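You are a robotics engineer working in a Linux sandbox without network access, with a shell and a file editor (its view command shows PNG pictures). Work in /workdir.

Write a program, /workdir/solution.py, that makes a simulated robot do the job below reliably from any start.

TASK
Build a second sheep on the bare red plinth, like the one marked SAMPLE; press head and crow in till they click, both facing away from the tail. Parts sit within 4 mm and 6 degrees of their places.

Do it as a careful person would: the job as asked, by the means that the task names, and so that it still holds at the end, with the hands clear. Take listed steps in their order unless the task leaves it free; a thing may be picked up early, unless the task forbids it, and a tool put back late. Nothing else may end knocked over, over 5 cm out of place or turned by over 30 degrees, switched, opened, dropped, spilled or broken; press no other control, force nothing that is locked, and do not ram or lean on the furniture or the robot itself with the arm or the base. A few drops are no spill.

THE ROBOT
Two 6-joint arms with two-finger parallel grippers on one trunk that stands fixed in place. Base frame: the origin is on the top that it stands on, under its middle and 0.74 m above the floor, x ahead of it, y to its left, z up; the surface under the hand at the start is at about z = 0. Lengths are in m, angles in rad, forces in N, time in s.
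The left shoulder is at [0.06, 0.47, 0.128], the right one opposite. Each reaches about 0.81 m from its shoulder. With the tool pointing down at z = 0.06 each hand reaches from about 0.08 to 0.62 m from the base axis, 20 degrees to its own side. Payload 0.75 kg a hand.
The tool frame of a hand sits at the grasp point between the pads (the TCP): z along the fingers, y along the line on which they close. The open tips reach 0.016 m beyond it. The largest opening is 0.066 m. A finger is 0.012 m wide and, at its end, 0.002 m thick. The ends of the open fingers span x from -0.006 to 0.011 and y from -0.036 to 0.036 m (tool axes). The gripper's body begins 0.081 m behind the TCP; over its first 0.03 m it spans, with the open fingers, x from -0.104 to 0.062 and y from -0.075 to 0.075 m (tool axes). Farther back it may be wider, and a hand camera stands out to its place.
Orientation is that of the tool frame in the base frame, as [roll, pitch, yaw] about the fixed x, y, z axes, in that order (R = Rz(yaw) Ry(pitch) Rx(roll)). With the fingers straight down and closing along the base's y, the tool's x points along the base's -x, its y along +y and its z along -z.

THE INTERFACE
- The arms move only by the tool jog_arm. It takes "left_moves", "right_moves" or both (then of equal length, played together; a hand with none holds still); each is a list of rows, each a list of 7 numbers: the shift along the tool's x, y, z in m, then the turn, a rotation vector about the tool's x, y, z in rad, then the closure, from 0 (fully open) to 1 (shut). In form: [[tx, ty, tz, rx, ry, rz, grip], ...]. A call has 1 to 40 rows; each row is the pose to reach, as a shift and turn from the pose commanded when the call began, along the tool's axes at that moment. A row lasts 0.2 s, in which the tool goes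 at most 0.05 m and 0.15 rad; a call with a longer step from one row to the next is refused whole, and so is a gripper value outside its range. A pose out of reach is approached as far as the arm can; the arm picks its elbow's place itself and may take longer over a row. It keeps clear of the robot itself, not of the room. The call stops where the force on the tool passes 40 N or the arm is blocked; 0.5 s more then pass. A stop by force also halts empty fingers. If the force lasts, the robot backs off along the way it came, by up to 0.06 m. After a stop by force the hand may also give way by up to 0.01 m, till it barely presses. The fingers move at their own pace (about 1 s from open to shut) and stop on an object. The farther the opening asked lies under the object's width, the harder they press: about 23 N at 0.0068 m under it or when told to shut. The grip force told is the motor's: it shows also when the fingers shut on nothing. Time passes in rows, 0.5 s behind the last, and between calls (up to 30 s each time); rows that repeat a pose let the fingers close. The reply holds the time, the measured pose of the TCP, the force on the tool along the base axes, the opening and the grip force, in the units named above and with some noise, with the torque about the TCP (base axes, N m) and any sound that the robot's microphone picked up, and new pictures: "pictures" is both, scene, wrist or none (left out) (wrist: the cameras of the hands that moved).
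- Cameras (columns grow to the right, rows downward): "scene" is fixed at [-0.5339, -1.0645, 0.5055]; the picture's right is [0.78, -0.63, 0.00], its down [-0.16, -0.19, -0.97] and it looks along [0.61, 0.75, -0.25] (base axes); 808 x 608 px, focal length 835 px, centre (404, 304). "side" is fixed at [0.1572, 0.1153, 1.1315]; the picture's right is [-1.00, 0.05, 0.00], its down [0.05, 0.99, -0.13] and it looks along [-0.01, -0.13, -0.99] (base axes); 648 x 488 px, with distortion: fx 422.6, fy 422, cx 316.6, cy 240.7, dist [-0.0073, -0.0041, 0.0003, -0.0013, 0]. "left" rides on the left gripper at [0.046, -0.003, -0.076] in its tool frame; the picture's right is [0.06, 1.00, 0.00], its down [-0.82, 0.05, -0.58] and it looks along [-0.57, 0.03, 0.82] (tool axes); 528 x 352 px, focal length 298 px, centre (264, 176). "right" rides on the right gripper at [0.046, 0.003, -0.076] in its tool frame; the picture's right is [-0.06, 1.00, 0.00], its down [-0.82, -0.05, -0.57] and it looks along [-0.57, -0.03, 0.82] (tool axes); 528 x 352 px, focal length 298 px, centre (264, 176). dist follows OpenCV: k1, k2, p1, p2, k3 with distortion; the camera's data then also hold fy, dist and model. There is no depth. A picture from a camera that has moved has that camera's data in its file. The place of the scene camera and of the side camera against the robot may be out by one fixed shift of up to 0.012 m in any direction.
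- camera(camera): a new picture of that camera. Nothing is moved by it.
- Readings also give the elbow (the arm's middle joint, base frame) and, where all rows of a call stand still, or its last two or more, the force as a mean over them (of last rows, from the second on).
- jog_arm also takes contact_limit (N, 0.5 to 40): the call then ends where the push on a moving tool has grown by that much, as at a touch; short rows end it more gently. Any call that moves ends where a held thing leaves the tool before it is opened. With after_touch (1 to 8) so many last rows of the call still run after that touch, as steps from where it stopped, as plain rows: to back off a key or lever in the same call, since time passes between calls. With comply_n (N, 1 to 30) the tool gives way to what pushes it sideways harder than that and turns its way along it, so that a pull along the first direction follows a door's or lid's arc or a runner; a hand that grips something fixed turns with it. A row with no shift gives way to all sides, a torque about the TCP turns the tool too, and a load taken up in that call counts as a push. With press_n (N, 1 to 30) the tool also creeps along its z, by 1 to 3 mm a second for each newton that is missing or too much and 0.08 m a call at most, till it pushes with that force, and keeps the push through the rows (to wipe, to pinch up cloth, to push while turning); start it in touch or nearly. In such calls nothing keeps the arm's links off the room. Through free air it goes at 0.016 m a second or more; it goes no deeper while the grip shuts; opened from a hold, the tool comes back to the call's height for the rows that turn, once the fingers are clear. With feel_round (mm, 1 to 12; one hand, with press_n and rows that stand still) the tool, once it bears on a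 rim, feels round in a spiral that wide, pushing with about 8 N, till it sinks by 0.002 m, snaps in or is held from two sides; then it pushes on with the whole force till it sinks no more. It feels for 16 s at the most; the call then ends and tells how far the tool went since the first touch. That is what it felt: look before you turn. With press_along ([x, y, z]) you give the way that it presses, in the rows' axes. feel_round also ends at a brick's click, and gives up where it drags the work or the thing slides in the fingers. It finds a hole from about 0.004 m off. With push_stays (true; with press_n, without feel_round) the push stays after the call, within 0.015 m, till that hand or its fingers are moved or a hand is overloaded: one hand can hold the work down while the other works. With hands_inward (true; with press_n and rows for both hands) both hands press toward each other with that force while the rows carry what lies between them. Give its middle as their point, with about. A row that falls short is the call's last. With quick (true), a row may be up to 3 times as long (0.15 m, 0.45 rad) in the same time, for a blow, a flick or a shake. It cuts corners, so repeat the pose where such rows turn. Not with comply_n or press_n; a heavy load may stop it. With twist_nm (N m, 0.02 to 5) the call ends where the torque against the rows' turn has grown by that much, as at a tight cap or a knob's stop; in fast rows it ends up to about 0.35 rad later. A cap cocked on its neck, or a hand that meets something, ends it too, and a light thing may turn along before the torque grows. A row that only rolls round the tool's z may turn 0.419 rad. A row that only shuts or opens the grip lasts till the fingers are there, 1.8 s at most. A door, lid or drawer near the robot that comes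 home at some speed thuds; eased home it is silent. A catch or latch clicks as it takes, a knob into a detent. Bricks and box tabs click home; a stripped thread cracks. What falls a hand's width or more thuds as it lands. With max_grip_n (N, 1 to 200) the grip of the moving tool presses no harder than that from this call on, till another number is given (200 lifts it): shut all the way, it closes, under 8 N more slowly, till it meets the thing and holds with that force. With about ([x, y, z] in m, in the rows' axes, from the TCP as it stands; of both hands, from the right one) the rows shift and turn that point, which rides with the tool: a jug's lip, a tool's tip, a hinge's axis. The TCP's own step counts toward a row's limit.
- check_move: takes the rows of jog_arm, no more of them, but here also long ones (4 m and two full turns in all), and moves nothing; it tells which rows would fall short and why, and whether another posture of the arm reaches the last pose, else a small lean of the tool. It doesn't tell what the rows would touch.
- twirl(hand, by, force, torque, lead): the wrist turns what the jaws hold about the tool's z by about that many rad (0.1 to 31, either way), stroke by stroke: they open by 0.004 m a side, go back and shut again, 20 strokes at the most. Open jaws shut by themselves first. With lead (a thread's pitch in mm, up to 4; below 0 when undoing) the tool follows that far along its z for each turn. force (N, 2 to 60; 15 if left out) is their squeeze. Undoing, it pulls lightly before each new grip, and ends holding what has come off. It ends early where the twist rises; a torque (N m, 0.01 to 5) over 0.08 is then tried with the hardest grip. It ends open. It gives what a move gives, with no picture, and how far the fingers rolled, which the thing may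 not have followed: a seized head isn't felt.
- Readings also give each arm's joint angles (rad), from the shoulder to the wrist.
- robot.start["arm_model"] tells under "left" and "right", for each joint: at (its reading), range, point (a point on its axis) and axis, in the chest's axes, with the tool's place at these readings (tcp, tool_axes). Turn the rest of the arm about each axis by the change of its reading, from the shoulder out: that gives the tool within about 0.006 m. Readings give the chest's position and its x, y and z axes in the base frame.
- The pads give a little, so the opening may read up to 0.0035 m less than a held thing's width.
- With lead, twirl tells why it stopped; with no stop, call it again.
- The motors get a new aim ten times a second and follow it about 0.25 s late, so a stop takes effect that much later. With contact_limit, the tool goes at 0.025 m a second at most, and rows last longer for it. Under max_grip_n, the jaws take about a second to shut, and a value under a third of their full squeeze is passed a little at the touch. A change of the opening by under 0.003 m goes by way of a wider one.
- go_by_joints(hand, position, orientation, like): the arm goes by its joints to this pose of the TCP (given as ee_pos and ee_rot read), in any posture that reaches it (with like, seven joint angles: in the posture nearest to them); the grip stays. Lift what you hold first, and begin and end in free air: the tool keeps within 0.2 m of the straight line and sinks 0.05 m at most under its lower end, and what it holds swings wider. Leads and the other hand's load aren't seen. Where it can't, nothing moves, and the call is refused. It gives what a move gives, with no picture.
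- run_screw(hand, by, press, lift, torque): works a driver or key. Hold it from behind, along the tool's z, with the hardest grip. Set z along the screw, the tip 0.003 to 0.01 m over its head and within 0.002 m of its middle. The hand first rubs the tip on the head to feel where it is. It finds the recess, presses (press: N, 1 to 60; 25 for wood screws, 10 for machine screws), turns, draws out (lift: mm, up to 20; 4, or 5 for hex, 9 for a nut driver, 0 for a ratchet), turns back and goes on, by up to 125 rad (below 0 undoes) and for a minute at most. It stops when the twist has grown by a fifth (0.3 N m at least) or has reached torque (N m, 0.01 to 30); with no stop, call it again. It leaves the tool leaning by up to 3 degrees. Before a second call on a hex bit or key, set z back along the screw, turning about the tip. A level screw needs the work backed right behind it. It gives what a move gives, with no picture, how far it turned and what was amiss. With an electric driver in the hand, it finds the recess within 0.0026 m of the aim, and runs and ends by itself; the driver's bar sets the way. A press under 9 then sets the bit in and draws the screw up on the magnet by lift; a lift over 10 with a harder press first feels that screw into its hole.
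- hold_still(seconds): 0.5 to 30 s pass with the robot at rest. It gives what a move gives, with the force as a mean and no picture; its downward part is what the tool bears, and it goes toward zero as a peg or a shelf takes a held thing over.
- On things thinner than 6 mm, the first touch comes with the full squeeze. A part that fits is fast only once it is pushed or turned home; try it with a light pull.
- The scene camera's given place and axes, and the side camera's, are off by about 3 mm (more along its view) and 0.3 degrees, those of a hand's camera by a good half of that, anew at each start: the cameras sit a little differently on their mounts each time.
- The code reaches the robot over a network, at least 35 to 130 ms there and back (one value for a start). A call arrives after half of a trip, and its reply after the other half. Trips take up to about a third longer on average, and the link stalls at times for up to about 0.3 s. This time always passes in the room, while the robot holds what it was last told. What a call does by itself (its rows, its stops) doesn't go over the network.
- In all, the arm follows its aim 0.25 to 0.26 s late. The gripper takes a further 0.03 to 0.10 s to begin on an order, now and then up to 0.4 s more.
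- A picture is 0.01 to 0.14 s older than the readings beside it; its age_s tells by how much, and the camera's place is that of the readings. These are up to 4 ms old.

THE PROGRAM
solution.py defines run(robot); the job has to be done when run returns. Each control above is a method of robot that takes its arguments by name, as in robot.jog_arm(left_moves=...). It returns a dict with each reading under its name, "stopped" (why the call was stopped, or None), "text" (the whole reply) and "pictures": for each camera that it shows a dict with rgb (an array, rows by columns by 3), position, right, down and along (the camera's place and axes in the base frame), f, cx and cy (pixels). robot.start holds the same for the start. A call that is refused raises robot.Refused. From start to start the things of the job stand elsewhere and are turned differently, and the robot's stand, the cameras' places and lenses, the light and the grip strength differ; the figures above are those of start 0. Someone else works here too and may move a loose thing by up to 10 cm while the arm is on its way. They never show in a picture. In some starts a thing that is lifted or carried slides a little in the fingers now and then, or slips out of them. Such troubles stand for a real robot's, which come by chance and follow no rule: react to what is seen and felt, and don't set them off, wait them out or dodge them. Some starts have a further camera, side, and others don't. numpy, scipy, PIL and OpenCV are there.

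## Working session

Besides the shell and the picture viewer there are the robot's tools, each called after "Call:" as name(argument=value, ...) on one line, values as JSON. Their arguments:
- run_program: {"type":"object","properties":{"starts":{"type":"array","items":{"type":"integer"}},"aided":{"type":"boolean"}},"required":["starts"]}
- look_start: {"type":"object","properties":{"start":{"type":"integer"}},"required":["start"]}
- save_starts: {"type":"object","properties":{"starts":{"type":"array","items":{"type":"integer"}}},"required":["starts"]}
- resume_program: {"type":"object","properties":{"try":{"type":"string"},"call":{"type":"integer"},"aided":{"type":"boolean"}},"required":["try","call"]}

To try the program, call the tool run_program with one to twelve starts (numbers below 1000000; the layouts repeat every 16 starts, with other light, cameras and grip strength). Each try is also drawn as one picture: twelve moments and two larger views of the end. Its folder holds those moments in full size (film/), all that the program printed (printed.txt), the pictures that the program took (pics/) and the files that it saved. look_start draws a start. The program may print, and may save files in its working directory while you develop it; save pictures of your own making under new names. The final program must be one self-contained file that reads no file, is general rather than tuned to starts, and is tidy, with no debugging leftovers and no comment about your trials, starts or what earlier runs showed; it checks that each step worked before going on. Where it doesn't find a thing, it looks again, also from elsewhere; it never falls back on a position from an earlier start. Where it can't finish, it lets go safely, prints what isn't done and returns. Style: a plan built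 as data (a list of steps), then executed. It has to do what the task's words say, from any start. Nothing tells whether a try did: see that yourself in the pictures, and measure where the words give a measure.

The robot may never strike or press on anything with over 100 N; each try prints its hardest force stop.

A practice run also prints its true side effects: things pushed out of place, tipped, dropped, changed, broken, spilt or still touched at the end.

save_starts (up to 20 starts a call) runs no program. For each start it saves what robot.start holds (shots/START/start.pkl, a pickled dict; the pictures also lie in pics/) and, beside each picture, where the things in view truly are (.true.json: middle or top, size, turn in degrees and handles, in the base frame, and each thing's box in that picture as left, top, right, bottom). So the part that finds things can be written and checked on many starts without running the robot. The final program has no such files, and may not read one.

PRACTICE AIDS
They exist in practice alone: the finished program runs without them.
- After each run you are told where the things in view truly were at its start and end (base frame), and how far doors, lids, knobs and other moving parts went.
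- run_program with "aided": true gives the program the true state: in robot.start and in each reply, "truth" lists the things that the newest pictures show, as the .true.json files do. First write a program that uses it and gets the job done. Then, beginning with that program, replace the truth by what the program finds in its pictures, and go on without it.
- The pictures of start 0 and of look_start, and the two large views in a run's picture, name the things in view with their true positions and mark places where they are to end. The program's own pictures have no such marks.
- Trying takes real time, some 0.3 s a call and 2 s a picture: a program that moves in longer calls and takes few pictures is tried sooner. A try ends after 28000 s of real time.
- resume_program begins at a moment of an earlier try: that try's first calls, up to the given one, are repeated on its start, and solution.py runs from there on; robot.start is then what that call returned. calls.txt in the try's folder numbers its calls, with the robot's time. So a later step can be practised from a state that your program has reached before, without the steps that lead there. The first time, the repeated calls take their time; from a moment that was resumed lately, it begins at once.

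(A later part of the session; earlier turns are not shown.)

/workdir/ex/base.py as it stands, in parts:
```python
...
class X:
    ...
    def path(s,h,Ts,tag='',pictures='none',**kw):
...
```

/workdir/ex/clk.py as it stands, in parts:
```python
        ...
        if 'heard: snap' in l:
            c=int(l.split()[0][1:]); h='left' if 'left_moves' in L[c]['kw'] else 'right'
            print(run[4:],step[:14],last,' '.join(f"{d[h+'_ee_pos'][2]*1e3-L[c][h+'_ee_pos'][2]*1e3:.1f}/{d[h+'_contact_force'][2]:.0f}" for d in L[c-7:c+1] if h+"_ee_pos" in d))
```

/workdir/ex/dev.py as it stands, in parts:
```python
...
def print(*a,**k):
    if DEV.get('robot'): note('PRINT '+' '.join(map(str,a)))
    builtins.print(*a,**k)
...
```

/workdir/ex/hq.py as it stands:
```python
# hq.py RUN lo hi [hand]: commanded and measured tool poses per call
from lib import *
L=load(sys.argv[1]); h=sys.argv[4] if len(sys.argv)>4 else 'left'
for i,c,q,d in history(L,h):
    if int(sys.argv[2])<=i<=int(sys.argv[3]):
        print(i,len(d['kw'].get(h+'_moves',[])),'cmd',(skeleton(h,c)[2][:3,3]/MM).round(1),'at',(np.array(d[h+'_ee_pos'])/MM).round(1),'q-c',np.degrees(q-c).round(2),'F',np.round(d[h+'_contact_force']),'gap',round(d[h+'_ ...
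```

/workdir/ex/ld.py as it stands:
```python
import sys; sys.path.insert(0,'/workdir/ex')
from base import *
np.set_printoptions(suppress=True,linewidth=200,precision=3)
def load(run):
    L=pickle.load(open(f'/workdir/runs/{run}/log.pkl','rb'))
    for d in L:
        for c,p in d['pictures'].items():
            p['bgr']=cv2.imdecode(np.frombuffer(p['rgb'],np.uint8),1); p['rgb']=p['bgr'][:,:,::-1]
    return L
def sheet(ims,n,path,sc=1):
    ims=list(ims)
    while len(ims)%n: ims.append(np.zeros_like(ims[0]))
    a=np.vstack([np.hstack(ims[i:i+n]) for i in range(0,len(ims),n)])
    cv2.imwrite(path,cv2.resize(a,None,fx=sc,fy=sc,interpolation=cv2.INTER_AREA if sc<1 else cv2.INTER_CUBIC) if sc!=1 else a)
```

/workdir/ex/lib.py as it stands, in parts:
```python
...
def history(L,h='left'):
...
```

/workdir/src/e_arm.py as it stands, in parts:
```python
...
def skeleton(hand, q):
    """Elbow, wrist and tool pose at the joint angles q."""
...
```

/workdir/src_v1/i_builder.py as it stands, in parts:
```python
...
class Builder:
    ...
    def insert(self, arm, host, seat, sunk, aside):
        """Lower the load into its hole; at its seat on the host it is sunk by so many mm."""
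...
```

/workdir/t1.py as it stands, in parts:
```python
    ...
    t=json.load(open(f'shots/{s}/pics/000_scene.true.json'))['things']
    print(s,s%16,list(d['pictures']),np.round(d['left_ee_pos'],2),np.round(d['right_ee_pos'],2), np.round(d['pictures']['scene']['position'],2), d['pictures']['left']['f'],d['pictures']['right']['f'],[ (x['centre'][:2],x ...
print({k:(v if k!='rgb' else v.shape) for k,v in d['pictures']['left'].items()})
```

```bash
cd /workdir; OMP_NUM_THREADS=1 python - <<'E'
import sys; sys.path.insert(0,'ex')
from lib import *
import glob,os,re
from collections import Counter
K=Counter()
for r in sorted(glob.glob('runs/01[678]_*')):
    L=load(os.path.basename(r)); n=0
    for i,d in enumerate(L):
        for l in d['text'].split('\n'):
            if i and not re.match(r'(left|right)_|time|chest|taken|truth',l):
                K[re.sub(r'-?[\d.]+','#',l)[:90]]+=1
                if 'reach' in l and n<2: n+=1; print(r,i,len(d['kw'].get('left_moves',d['kw'].get('right_moves',[]))),l[:600])
for k,v in K.most_common(): print(v,k)
L=load('018_start39')
for i,c,q,d in history(L,'left'):
    if 419<=i<=432: print(i,np.degrees(c).round(),np.degrees(q).round(),np.round(d['left_ee_pos'],3))
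E
```

```text
runs/018_start39 286 4 left hand out of reach, approached as far as the arm can: row 2 (row 2: the arm would meet the robot's body; short by 0.004 m and 0.0 rad)
runs/018_start39 298 2 left hand out of reach, approached as far as the arm can: row 2 (row 2: the arm is stretched; short by 0.004 m and 0.017 rad)
9726 left joints allow a turn about the tool's z of: [#, #]
1340 right joints allow a turn about the tool's z of: [#, #]
241 stops so far: #, the hardest at # N
46 heard: snap
8 left hand out of reach, approached as far as the arm can: row # (row #: joint # at its end
3 left hand out of reach, approached as far as the arm can: row # (row #: the arm is stretch
3 stopped in row # (left hand): the force on the tool passed its limit at # N (the readings 
1 stopped in row # (right hand): the held thing left the tool; the commanded pose is now the
1 stopped in row # (left hand): the held thing left the tool; the commanded pose is now the 
1 left hand out of reach, approached as far as the arm can: row # (row #: the arm would meet
1 left hand out of reach, approached as far as the arm can: row # (row #: joint #, # at its 
420 [-14. -14.  85.   3. 108. -12.] [ 36. -29. 120. -12. 126. -64.] [0.15  0.493 0.256]
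430 [   8.  -27.  122.  -26.   75. -106.] [  32.  -60.  142.  -15.  107. -175.] [0.116 0.445 0.182]
432 [  -6.   -9.  111.   -7.   39. -165.] [  39.  -57.  145.   -5.  102. -175.] [0.107 0.486 0.158]
```

```bash
cd /workdir; sed -n 5,15p ex/lib.py; OMP_NUM_THREADS=1 python - <<'E'
import sys; sys.path.insert(0,'ex')
from lib import *
L=load('018_start39')
for i,c,q,d in history(L,'left'):
    if 278<=i<=304: print(i,len(d['kw'].get('left_moves',[])),np.degrees(c).round(),np.degrees(q-c).round(1),np.round(d['left_ee_pos'],3),(skeleton('left',c)[2][:3,3]).round(3),np.round(d['left_contact_force']),[l[54:] for l in d['text'].split('\n') if 'reach' in l])
E
OMP_NUM_THREADS=1 python ex/rp.py 018_start39 250 285 6 | cut -c1-150
```

```text
def history(L,h='left'):
    cmd=None; out=[]
    for i,d in enumerate(L):
        kw=d['kw']
        if d['call']=='go_by_joints' and kw['hand']==h: cmd=pose(Rotation.from_euler('xyz',kw['orientation']).as_matrix(),kw['position'])
        elif d['call']=='jog_arm' and h+'_moves' in kw:
            r=np.array(kw[h+'_moves'][-1]); cmd=nudge(cmd,np.r_[r[3:6],r[:3]])
            if d['stopped']: cmd=rpose(d,h)
        else: continue
        out.append((i,joints_for(h,cmd),joints_for(h,rpose(d,h)),d))
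    return out
278 1 [-76.  42.  92.  96.  90. 136.] [ 0.1 -0.5  0.5 -0.1 -0.   0.7] [0.367 0.057 0.122] [0.366 0.055 0.121] [-1.  8.  8.] []
279 2 [-76.  40.  92.  96.  90. 136.] [-0.   1.6  0.4 -0.1  0.   0.1] [0.366 0.057 0.122] [0.367 0.056 0.137] [ 1. -2. -1.] []
280 1 [-76.  40.  92.  96.  90. 136.] [-0.1  1.6  0.5 -0.4  0.1 -0.1] [0.366 0.058 0.121] [0.367 0.056 0.137] [ 1. -2. -3.] []
281 8 [-82.  41.  91.  92.  94. 136.] [ 0.1  0.3  0.7 -0.2 -0.3  0.1] [0.322 0.048 0.121] [0.322 0.046 0.127] [-1. 10.  4.] []
282 1 [-82.  41.  91.  92.  94. 136.] [ 0.1  0.3  0.6 -0.2 -0.2  0.1] [0.322 0.048 0.121] [0.322 0.046 0.127] [-0. 10.  3.] []
283 7 [-89.  42.  89.  87. 100. 137.] [ 0.1  0.1  0.9 -0.2 -0.4 -0.3] [0.263 0.038 0.12 ] [0.262 0.035 0.125] [-0. 10.  4.] []
285 1 [-89.  42.  89.  87. 100. 137.] [ 0.1  0.1  0.9 -0.2 -0.4 -0.4] [0.263 0.038 0.12 ] [0.262 0.035 0.125] [1. 9. 4.] []
286 4 [-93.  43.  87.  84. 103. 137.] [ 2.7 -0.4  2.4  1.7 -2.3 -0.6] [0.25  0.035 0.119] [0.227 0.028 0.125] [ 2. 10.  4.] ["an: row 2 (row 2: the arm would meet the robot's body; short by 0.004 m and 0.0 rad)"]
287 1 [-93.  43.  87.  84. 103. 137.] [ 2.6 -0.4  2.4  1.7 -2.2 -0.6] [0.249 0.035 0.119] [0.227 0.028 0.125] [ 1. 10.  4.] []
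288 13 [-68.  14.  77.  41.  73. 105.] [ 2.3  3.8 -1.1 -0.3 -0.5  2.9] [0.38  0.067 0.229] [0.36  0.066 0.255] [-0.  0. -4.] []
290 12 [-42.  23.  62.  -6.  91.  63.] [ 1.5  4.  -5.6  0.8  2.9  1.7] [0.424 0.132 0.208] [0.404 0.129 0.212] [-13.  11.  -8.] []
292 2 [-42.  28.  55.   3.  97.  64.] [ 1.6  4.1 -6.   0.2  2.8  1.7] [0.449 0.151 0.199] [0.431 0.148 0.204] [-13.  12.  -7.] []
294 8 [-59.  32.  46.  22.  95. 109.] [ 2.2  3.3 -4.8 -0.1  2.   2.6] [0.412 0.062 0.219] [0.392 0.057 0.225] [-10.  15.  -7.] []
296 23 [-59.  35.  41.   3. 104. -73.] [ 2.   4.6 -7.   0.4  3.5  2.9] [0.355 0.039 0.205] [0.334 0.036 0.211] [-1.  0.  2.] []
298 2 [-52.  41.  30.  -7. 113. -69.] [  0.8   6.5 -11.4   2.    5.    0.9] [0.374 0.054 0.211] [0.356 0.053 0.216] [-6.  7. -2.] ['an: row 2 (row 2: the arm is stretched; short by 0.004 m and 0.017 rad)']
300 24 [-54.  19.  65.  12.  91. 113.] [ 1.3  4.6 -3.1  1.1  0.7  1. ] [0.393 0.116 0.211] [0.373 0.117 0.232] [ 11. -14.   5.] []
302 18 [-43.  32.  48.   3. 100. -12.] [ 0.8  3.5 -5.3  1.7  2.   1.9] [0.452 0.136 0.2  ] [0.435 0.133 0.204] [-14.  12.  -6.] []
304 13 [ -48.   37.   45.  -36.   86. -108.] [ 1.1  4.4 -6.7  1.6  3.7 -0.4] [ 0.372 -0.02   0.205] [ 0.354 -0.024  0.215] [-7. 10. -2.] []
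c251 body s=0.67/294 m=0.37 [-0.6 -0.1 -0.2] [ 0.6 -1.1 -0.6]
c257 body s=0.64/61 m=0.00 [-0.2 -0.1  0.6] [ 0.  -0.2 -0.3]
c258 grasped body gap 59.5
c260 body* s=0.53/48 m=0.00 [-0.8 -0.2 -0.5] [-0.1 -0.7 -0.1]
c260 body* s=0.54/48 m=0.00 [-1.2 -0.2 -0.5] [-0.2 -0.9 -0.2]
c262 body* s=0.41/30 m=0.00 [-0.  -0.4 -0.4] [0.2 0.  0.2]
c262 body* s=0.42/30 m=0.00 [-0.  -0.7 -0.8] [ 0.4 -0.2  0.3]
c269 lower goal 9 got 8.5 F[-0.  2.  2.]
c278 lower goal -1 got 0.7 F[-1.  8.  8.]
c284 plinth s=0.88/87 m=0.00 [ 0.1 -0.1  0.4] [-0.7  1.5  0.5]
c284 body s=0.39/40 m=0.00 [-0.6  0.6 -6.7] [ 0.1 -0.   0.1]
```

View /workdir/v/a.png

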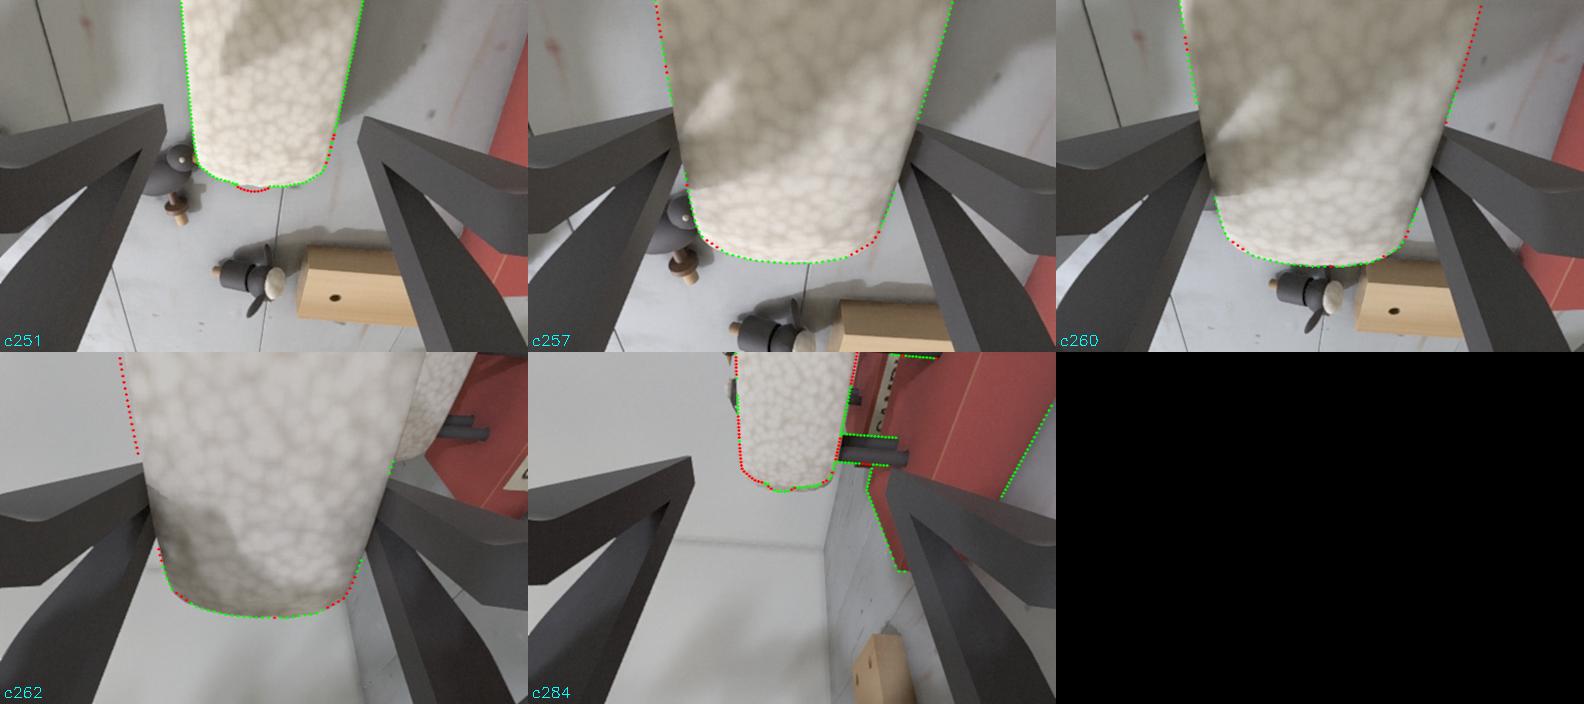

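```bash
cd /workdir; OMP_NUM_THREADS=1 python ex/rp.py 018_start39 556 596 6 | cut -c1-150 | head -3;  awk '/put the crow in place \(call/{f=1} f' runs/018_start39/trace.txt | cut -c1-150 | grep -v "search [a-z]* -$" | head -24; cat runs/01[78]_*/trace.txt | grep '\*' | awk '{split($3,a,"[=/]"); n=$2; b=int(a[2]*10); h[n" "b]++} END{for(k in h) print k,h[k]}' | sort | tr '\n' ';'
```

```text
c556 head s=0.75/142 m=0.71 [ 0.2 -0.   0.1] [ 0.  -0.1  0.6]
c557 grasped head gap 20.2
c559 head* s=0.82/138 m=0.89 [ 0.1  0.8 -0.2] [0.1 0.2 0.3]
c637 --- 31 put the crow in place (call 637)
c641 search crow s=0.78/197 m=0.81 at [136.   5.   7.] tilt 88
c641 grip crow 4.4s left cost 1.87 w16/30 at [ 0. -1.  3.] slope 70 tilt 18
c644 crow s=0.76/316 m=0.75 [ 0.4 -0.   0.5] [ 0.2  0.2 -0.2]
c651 crow s=0.68/176 m=0.66 [0.2 0.1 0.6] [ 0.3 -0.4 -0.2]
c652 grasped crow gap 14.6
c654 PRINT put the crow in place: the crow slipped out
c654 --- 32 recover (call 654)
c655 --- 33 put the crow in place (call 655)
c659 search crow s=0.76/188 m=0.80 at [149. -18.   7.] tilt 88
c659 grip crow 5.1s left cost 1.79 w16/30 at [ 0. -1.  3.] slope 70 tilt 18
c662 crow s=0.74/310 m=0.75 [0.3 0.1 0.3] [ 0.2  0.1 -0.5]
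c666 crow s=0.71/182 m=0.66 [0.2 0.4 0.5] [-0.1 -0.3  0.3]
c667 grasped crow gap 14.6
c669 crow* s=0.82/188 m=0.81 [-0.7 -1.5  2. ] [ 0.2 -0.1 -0.1]
c671 plinth s=0.86/51 m=0.62 [-0.  -0.   0.3] [ 0.7  0.4 -0.2]
c671 crow* s=0.80/175 m=0.83 [-0.2  0.1  0.1] [ 0.  -0.1 -0.1]
c673 body s=0.92/107 m=0.77 [ 0.  -0.   0.2] [ 0.2 -0.3  0.3]
c673 crow* s=0.83/183 m=0.84 [0.1 0.1 0.1] [ 0.  -0.   0.1]
c682 lower goal 8 got 7.9 F[-1. -1.  4.]
c688 lower goal 4.5 got 4.9 F[-0.  0.  8.]
c693 body s=0.90/219 m=0.00 [ 0.   0.1 -0. ] [ 0.4  0.3 -0.8]
c693 crow s=0.90/134 m=0.90 [-0.3 -0.2 -3.5] [ 0.3  0.5 -0.5]
c693 sits crow [-0.4 -0.4  1. ][  0.2  -0.4 161.1] home=False
body* 4 2;body* 5 2;body* 6 5;body* 7 30;body* 8 14;crow* 4 2;crow* 5 1;crow* 6 20;crow* 7 44;crow* 8 84;crow* 9 4;head* 2 1;head* 3 4;head* 4 3;head* 6 2;head* 7 14;head* 8 54;head* 9 39;leg* 7 11;leg* 8 273;leg* 9 18;
```

View /workdir/v/a.png

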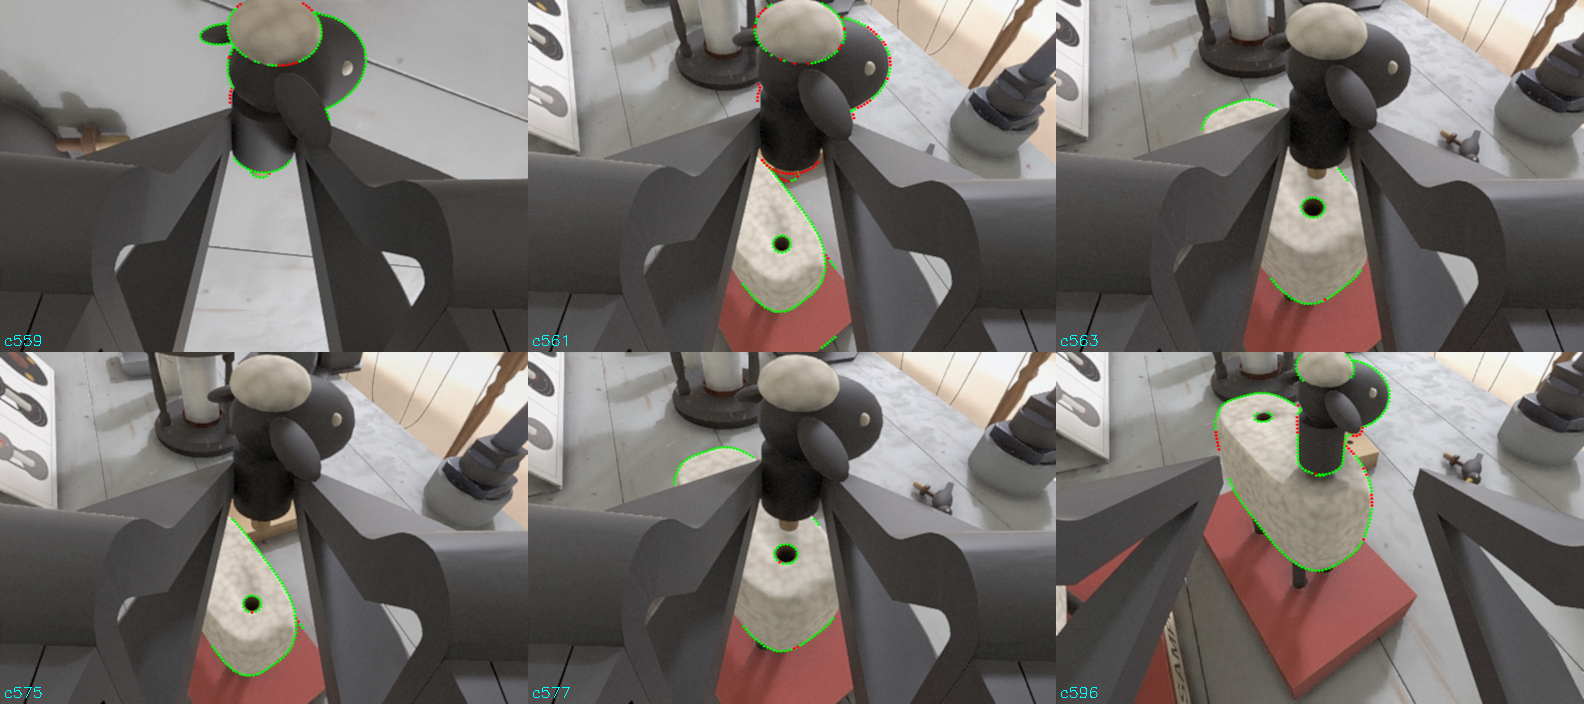

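```bash
cd /workdir; grep -n -B9 -A14 "did not enter" runs/018_start43/trace.txt | cut -c1-130; grep -n -B4 -A12 "not where" runs/018_start43/trace.txt | cut -c1-130;  OMP_NUM_THREADS=1 python - <<'E'
import sys; sys.path.insert(0,'ex')
from lib import *
for r in ('018_start43','018_start33','018_start36','018_start42'):
  L=load(r); last={}
  for i,d in enumerate(L):
    for t in d.get('truth') or []:
        if t['name'] in('red drilled plinth',):
            k=(tuple(t['centre']),t['yaw'])
            if last.get(t['name'])!=k: print(r,i,k); last[t['name']]=k
E
```

```text
57-c138 rack s=0.91/208 m=0.84 [-0.1  0.1  0.1] [ 0.6  2.1 -3.4]
58-c145 leg s=0.82/42 m=0.82 [ 0.1 -0.1  0. ] [-0.1 -0.1 -0.2]
59-c146 grasped leg gap 8.6
60-c148 leg* s=0.82/28 m=0.82 [ 0.2 -0.5 -0. ] [ 0.6  0.2 -0. ]
61-c150 plinth s=0.88/96 m=0.52 [-0.1  0.1  0.1] [-0.1 -0.9 -0.3]
62-c150 leg* s=0.87/41 m=0.87 [-0.1  0.  -0.1] [-0.1 -0.1  0. ]
63-c152 plinth s=0.86/94 m=0.57 [-0.   0.1 -0. ] [-0.4  1.1  0.7]
64-c152 leg* s=0.87/39 m=0.87 [-0.   0.  -0.1] [-0. -0.  0.]
65-c162 lower goal 14 got 17.0 F[ 1. -1. 14.]
66:c162 PRINT put leg 2 in place: the leg did not enter its hole
67-c162 --- 8 recover (call 162)
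68-c163 --- 9 put leg 2 in place (call 163)
69-c165 plinth s=0.89/95 m=0.55 [ 0.  -0.1 -0.1] [ 0.2 -0.5 -0.7]
70-c165 leg* s=0.87/40 m=0.87 [ 0.6  0.3 -0.1] [-0.4  0.8  0.1]
71-c167 plinth s=0.87/95 m=0.58 [-0.1  0.  -0.1] [0.3 0.2 0.7]
72-c167 leg* s=0.87/39 m=0.87 [-0. -0. -0.] [ 0. -0.  0.]
73-c179 lower goal 14 got 12.5 F[ 1. -1.  5.]
74-c186 lower goal -1 got -0.5 F[ 1. -2. 12.]
75-c191 plinth s=0.87/110 m=0.14 [ 0. -0.  0.] [ 0.1  0.2 -0.5]
76-c191 leg s=0.80/28 m=0.80 [-0.2  0.2  0. ] [0.  0.  0.1]
77-c191 sits leg [0. 0. 0.][0. 0. 0.] home=True
78-c191 --- 10 put leg 3 in place (call 191)
79-c191 grip leg 0.8s left cost 0.59 w10/24 at [ 0.  0. 68.] slope 0 tilt 0
80-c194 rack s=0.94/171 m=0.83 [-0.2 -0.  -0.2] [ 0.1 -0.8  0. ]
107-c266 sits leg [0. 0. 0.][0. 0. 0.] home=True
108-c266 --- 12 put the body in place (call 266)
109-c266 grip body 0.2s left cost 0.69 w57/66 at [ 0.  0. 35.] slope 0 tilt 0
110-c269 body s=0.02/3 m=0.06 [ 0.1 -0.2 -0. ] [4.  0.3 1.8]
111:c269 PRINT put the body in place: the body is not where it was
112-c269 --- 13 recover (call 269)
113-c270 --- 14 put the body in place (call 270)
114-c274 search body -
115-c276 search body s=0.90/104 m=0.78 at [510. 177.  30.] tilt 0
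116-c280 search body s=0.94/334 m=0.91 at [509. 176.  31.] tilt 0
117-c280 grip body 0.3s NONE
118-c280 grip body 0.2s NONE
119-c280 grip body 0.4s left cost 3.07 w57/66 at [ 0.  0. 35.] slope 10 tilt 10
120-c283 body s=0.93/489 m=0.94 [0.  0.  0.2] [ 0.2 -0.2 -0.4]
121-c290 body s=0.84/155 m=0.91 [-0.5 -0.3  0. ] [ 0.1 -1.1  0. ]
122-c291 grasped body gap 54.8
123-c293 body* s=0.78/133 m=0.91 [-0.4 -0.2 -0.2] [ 0.2 -1.   0.2]
018_start43 0 ((0.189, 0.092, 0.02), 90.0)
018_start43 33 ((0.189, 0.092, 0.02), 89.0)
018_start43 34 ((0.187, 0.093, 0.02), 88.0)
018_start43 35 ((0.185, 0.093, 0.02), 88.0)
018_start43 36 ((0.184, 0.094, 0.02), 87.0)
018_start43 40 ((0.183, 0.094, 0.02), 87.0)
018_start33 0 ((0.181, 0.054, 0.02), 76.0)
018_start33 87 ((0.181, 0.055, 0.02), 76.0)
018_start33 213 ((0.181, 0.054, 0.02), 76.0)
018_start36 0 ((0.281, 0.072, 0.02), -79.0)
018_start36 283 ((0.28, 0.072, 0.02), -79.0)
018_start42 0 ((0.154, 0.084, 0.02), 0.0)
018_start42 243 ((0.153, 0.084, 0.02), 0.0)
```

```bash
cd /workdir; grep -n -B7 -A9 "not where" runs/018_start33/trace.txt | cut -c1-130; grep -n -B6 -A12 "no free way" runs/018_start40/trace.txt | cut -c1-130
```

```text
25-c62 search block s=0.61/67 m=0.70 at [ 259. -122.   12.] tilt 0
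26-c62 search head s=0.60/111 m=0.57 at [247. -69.  22.] tilt 132
27-c62 search crow -
28-c62 grip head 0.9s NONE
29-c62 grip head 17.5s left cost 1.92 w8/22 at [-1. -1. -8.] slope 100 tilt 32
30-c65 head s=0.59/149 m=0.56 [-0.   0.1  0.3] [-0.1  0.3  0. ]
31-c70 head s=0.20/22 m=0.20 [-1.4 -1.4 -1.6] [ 1.  -0.3 -0.5]
32:c70 PRINT lay the head ready: the head is not where it was
33-c70 --- 4 recover (call 70)
34-c73 --- 5 lay the head ready (call 73)
35-c77 search block s=0.45/58 m=0.54 at [ 260. -121.   12.] tilt 0
36-c77 search head s=0.60/98 m=0.52 at [246. -75.  19.] tilt 116
37-c77 search crow -
38-c77 grip head 1.4s NONE
39-c77 grip head 7.1s left cost 1.47 w22/36 at [-1. -1.  8.] slope 110 tilt 12
40-c80 head s=0.65/190 m=0.60 [-0.2  0.1 -0.2] [-0.1 -0.   0.3]
41-c86 head s=0.74/114 m=0.74 [ 0.2 -0.2 -0.4] [-0.1 -0.2 -0.6]
--
156-c364 search crow s=0.71/166 m=0.80 at [ 311. -193.   10.] tilt 87
157-c364 grip crow 1.7s right cost 1.88 w16/30 at [ 0. -1.  4.] slope 75 tilt 12
158-c368 crow s=0.71/264 m=0.77 [-0.2 -0.2  0.3] [ 0.6  0.1 -0.3]
159-c373 crow s=0.73/163 m=0.75 [0.2 0.1 0.4] [0.3 0.4 0.6]
160-c374 grasped crow gap 14.4
161-c376 crow* s=0.76/164 m=0.82 [-0.5  3.   1.1] [-1.  -0.2  0.2]
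162-c378 plinth s=0.39/24 m=0.57 [-0.   0.1  0.3] [-0.8 -1.6  0.2]
163:c378 PRINT put the crow in place: the plinth is not where it was
164-c378 --- 17 recover (call 378)
165-c381 search plinth s=0.86/216 m=0.60 at [187.  53.  20.] tilt 0
166-c381 --- 18 put the crow in place (call 381)
167-c384 plinth s=0.82/53 m=0.58 [0.1 0.2 0.1] [-0.1 -1.1  2.4]
168-c384 crow* s=0.75/160 m=0.76 [-0.1  0.2 -0.2] [ 0.8  0.6 -1.6]
169-c386 body s=0.78/114 m=0.54 [ 0.   0.  -1.3] [0.9 0.5 0.1]
170-c386 crow* s=0.70/150 m=0.66 [-0.1  0.2  0.1] [ 0.  -0.1  0.1]
171-c393 lower goal 8 got 7.6 F[0. 2. 4.]
172-c395 lower goal 4.5 got 4.0 F[2. 1. 4.]
24-c46 crow s=0.61/115 m=0.55 [ 0.4 -0.1  0.8] [-0.1  0.1 -0.3]
25-c47 grasped crow gap 14.7
26-c49 crow* s=0.77/114 m=0.82 [6.5 0.7 6.1] [-1.7  2.6  0.7]
27-c51 crow* s=0.64/95 m=0.67 [ 0.8 -0.8  1.4] [-0.3  0.1 -0.6]
28-c59 lower goal -6 got -6.1 F[-4. -1.  5.]
29-c63 --- 4 lay the crow ready (call 63)
30:c63 PRINT lay the crow ready: no free way for the left arm
31-c63 --- 5 recover (call 63)
32-c66 --- 6 lay the crow ready (call 66)
33-c70 search crow s=0.77/195 m=0.76 at [517. 415.   7.] tilt 87
34-c70 grip crow 1.3s left cost 1.58 w16/30 at [ 0. -1.  3.] slope 70 tilt 17
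35-c70 --- 7 put leg 1 in place (call 70)
36-c70 grip leg 0.7s left cost 0.65 w10/24 at [ 0.  0. 68.] slope 0 tilt 0
37-c73 rack s=0.87/143 m=0.84 [-0.1  0.4  0.8] [ 1.3 -0.  -0.8]
38-c78 leg s=0.84/46 m=0.84 [ 0.1  0.  -0. ] [-0.5 -0.6  1. ]
39-c79 grasped leg gap 8.4
40-c81 leg* s=0.81/31 m=0.81 [ 0.8 -0.8  0.1] [ 1.   1.  -0.3]
41-c83 plinth s=0.96/146 m=0.89 [-0.1  0.1  0.1] [ 0.8 -0.4  0.3]
42-c83 leg* s=0.86/43 m=0.86 [-0.   0.1  0.2] [-0.2  0.  -0. ]
```

```bash
cd /workdir; sed -n 10,30p runs/018_start43/trace.txt | cut -c1-130; OMP_NUM_THREADS=1 python ex/hq.py 018_start43 28 41 | cut -c1-170;  OMP_NUM_THREADS=1 python ex/rp.py 018_start43 24 40 6 >/dev/null
```

```text
c13 search head s=0.76/27 m=0.65 at [302.  15.  10.] tilt 67
c22 search lantern s=0.86/64 m=0.86 at [ 305. -348.  114.] tilt 0
c22 --- 2 lay the head ready (call 22)
c24 search block s=0.62/55 m=0.56 at [ 303. -118.   12.] tilt 0
c26 search body s=0.63/51 m=0.57 at [466. 257.  30.] tilt 0
c26 search head s=0.88/174 m=0.92 at [293.  12.  13.] tilt 67
c26 grip head 4.5s left cost 4.18 w22/31 at [-1. -3.  8.] slope 90 tilt 23
c26 grip head 7.3s left cost 2.45 w22/31 at [-2. -2. 11.] slope 60 tilt 13
c30 head s=0.91/265 m=0.94 [-0.6  0.1 -0. ] [ 0.6 -1.4  0.4]
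c38 head s=0.91/157 m=0.90 [ 2.2  5.2 -2.6] [-5.   1.9 -0.7]
c43 grasped head gap 20.4
c45 head* s=0.73/109 m=0.69 [ 0.5  0.7 -3.3] [-2.1  1.7 -0.9]
c47 head* s=0.80/121 m=0.74 [0.  0.3 0.2] [-0.9  0.7  1.4]
c55 lower goal -6 got -4.8 F[ 5. -1. 14.]
c59 --- 3 lay the head ready (call 59)
c63 search head s=0.85/172 m=0.82 at [521. 415.  11.] tilt 67
c63 grip head 3.6s left cost 1.62 w22/36 at [-1. -1.  9.] slope 70 tilt 12
c63 --- 4 lay the crow ready (call 63)
c67 search crow s=0.87/220 m=0.87 at [386. 130.   8.] tilt 88
c67 grip crow 2.5s left cost 2.67 w16/25 at [-0. -3.  3.] slope 70 tilt 21
c67 grip crow 2.3s left cost 0.60 w16/30 at [ 0. -1.  2.] slope 90 tilt 2
29 15 cmd [265.    7.8  77.7] at [261.2   9.7  77.6] q-c [-0.34 -0.36  0.53  0.11  0.22 -0.99] F [ 1. -2.  4.] gap 65.9  
31 1 cmd [265.    7.8  77.7] at [260.5   9.5  74. ] q-c [-0.46 -0.08  0.8   0.22 -0.25 -0.51] F [ 3. -3.  4.] gap 31.1  
32 5 cmd [272.9   1.3  42.9] at [270.3   2.3  41.6] q-c [-0.29 -0.01  0.19  0.29  0.27 -0.29] F [ 1. -1.  4.] gap 31.1  
33 8 cmd [277.2  -5.   40.7] at [274.4  -0.5  35.1] q-c [-0.15  0.11  0.79  0.27  0.18  0.06] F [-4.  8.  2.] gap 31.1  
34 8 cmd [275.5  -4.4  38. ] at [273.6  -0.5  32.2] q-c [-0.02  0.26  0.59  0.07  0.16  0.13] F [-2.  7.  2.] gap 31.1  
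35 8 cmd [274.6  -3.9  37.6] at [270.5   1.   31.5] q-c [-0.12  0.04  1.03 -0.21  0.08  0.36] F [-5. 11.  2.] gap 31.1  
36 8 cmd [275.3  -4.2  37.6] at [271.8  -0.8  31.6] q-c [-0.17  0.3   0.55 -0.08  0.27  0.16] F [-6. 12.  2.] gap 31.1  
37 8 cmd [275.4  -3.8  37.6] at [271.8   0.4  31.4] q-c [-0.09  0.16  0.85 -0.27  0.06  0.33] F [-5.  9.  2.] gap 31.1  
39 8 cmd [270.6  -2.5  37.9] at [267.1   1.6  32.7] q-c [-0.23  0.13  0.66  0.27  0.35 -0.32] F [-4.  9.  2.] gap 31.1  
40 8 cmd [271.3  -2.3  37.3] at [268.8  -0.8  32.8] q-c [-0.28  0.25  0.4   0.35 -0.12 -0.15] F [-0. -1.  3.] gap 31.1  
41 8 cmd [270.8  -0.7  36.7] at [267.9   3.9  30.3] q-c [-0.16  0.22  0.76  0.32  0.19 -0.05] F [-5. 10.  2.] gap 30.9  
```

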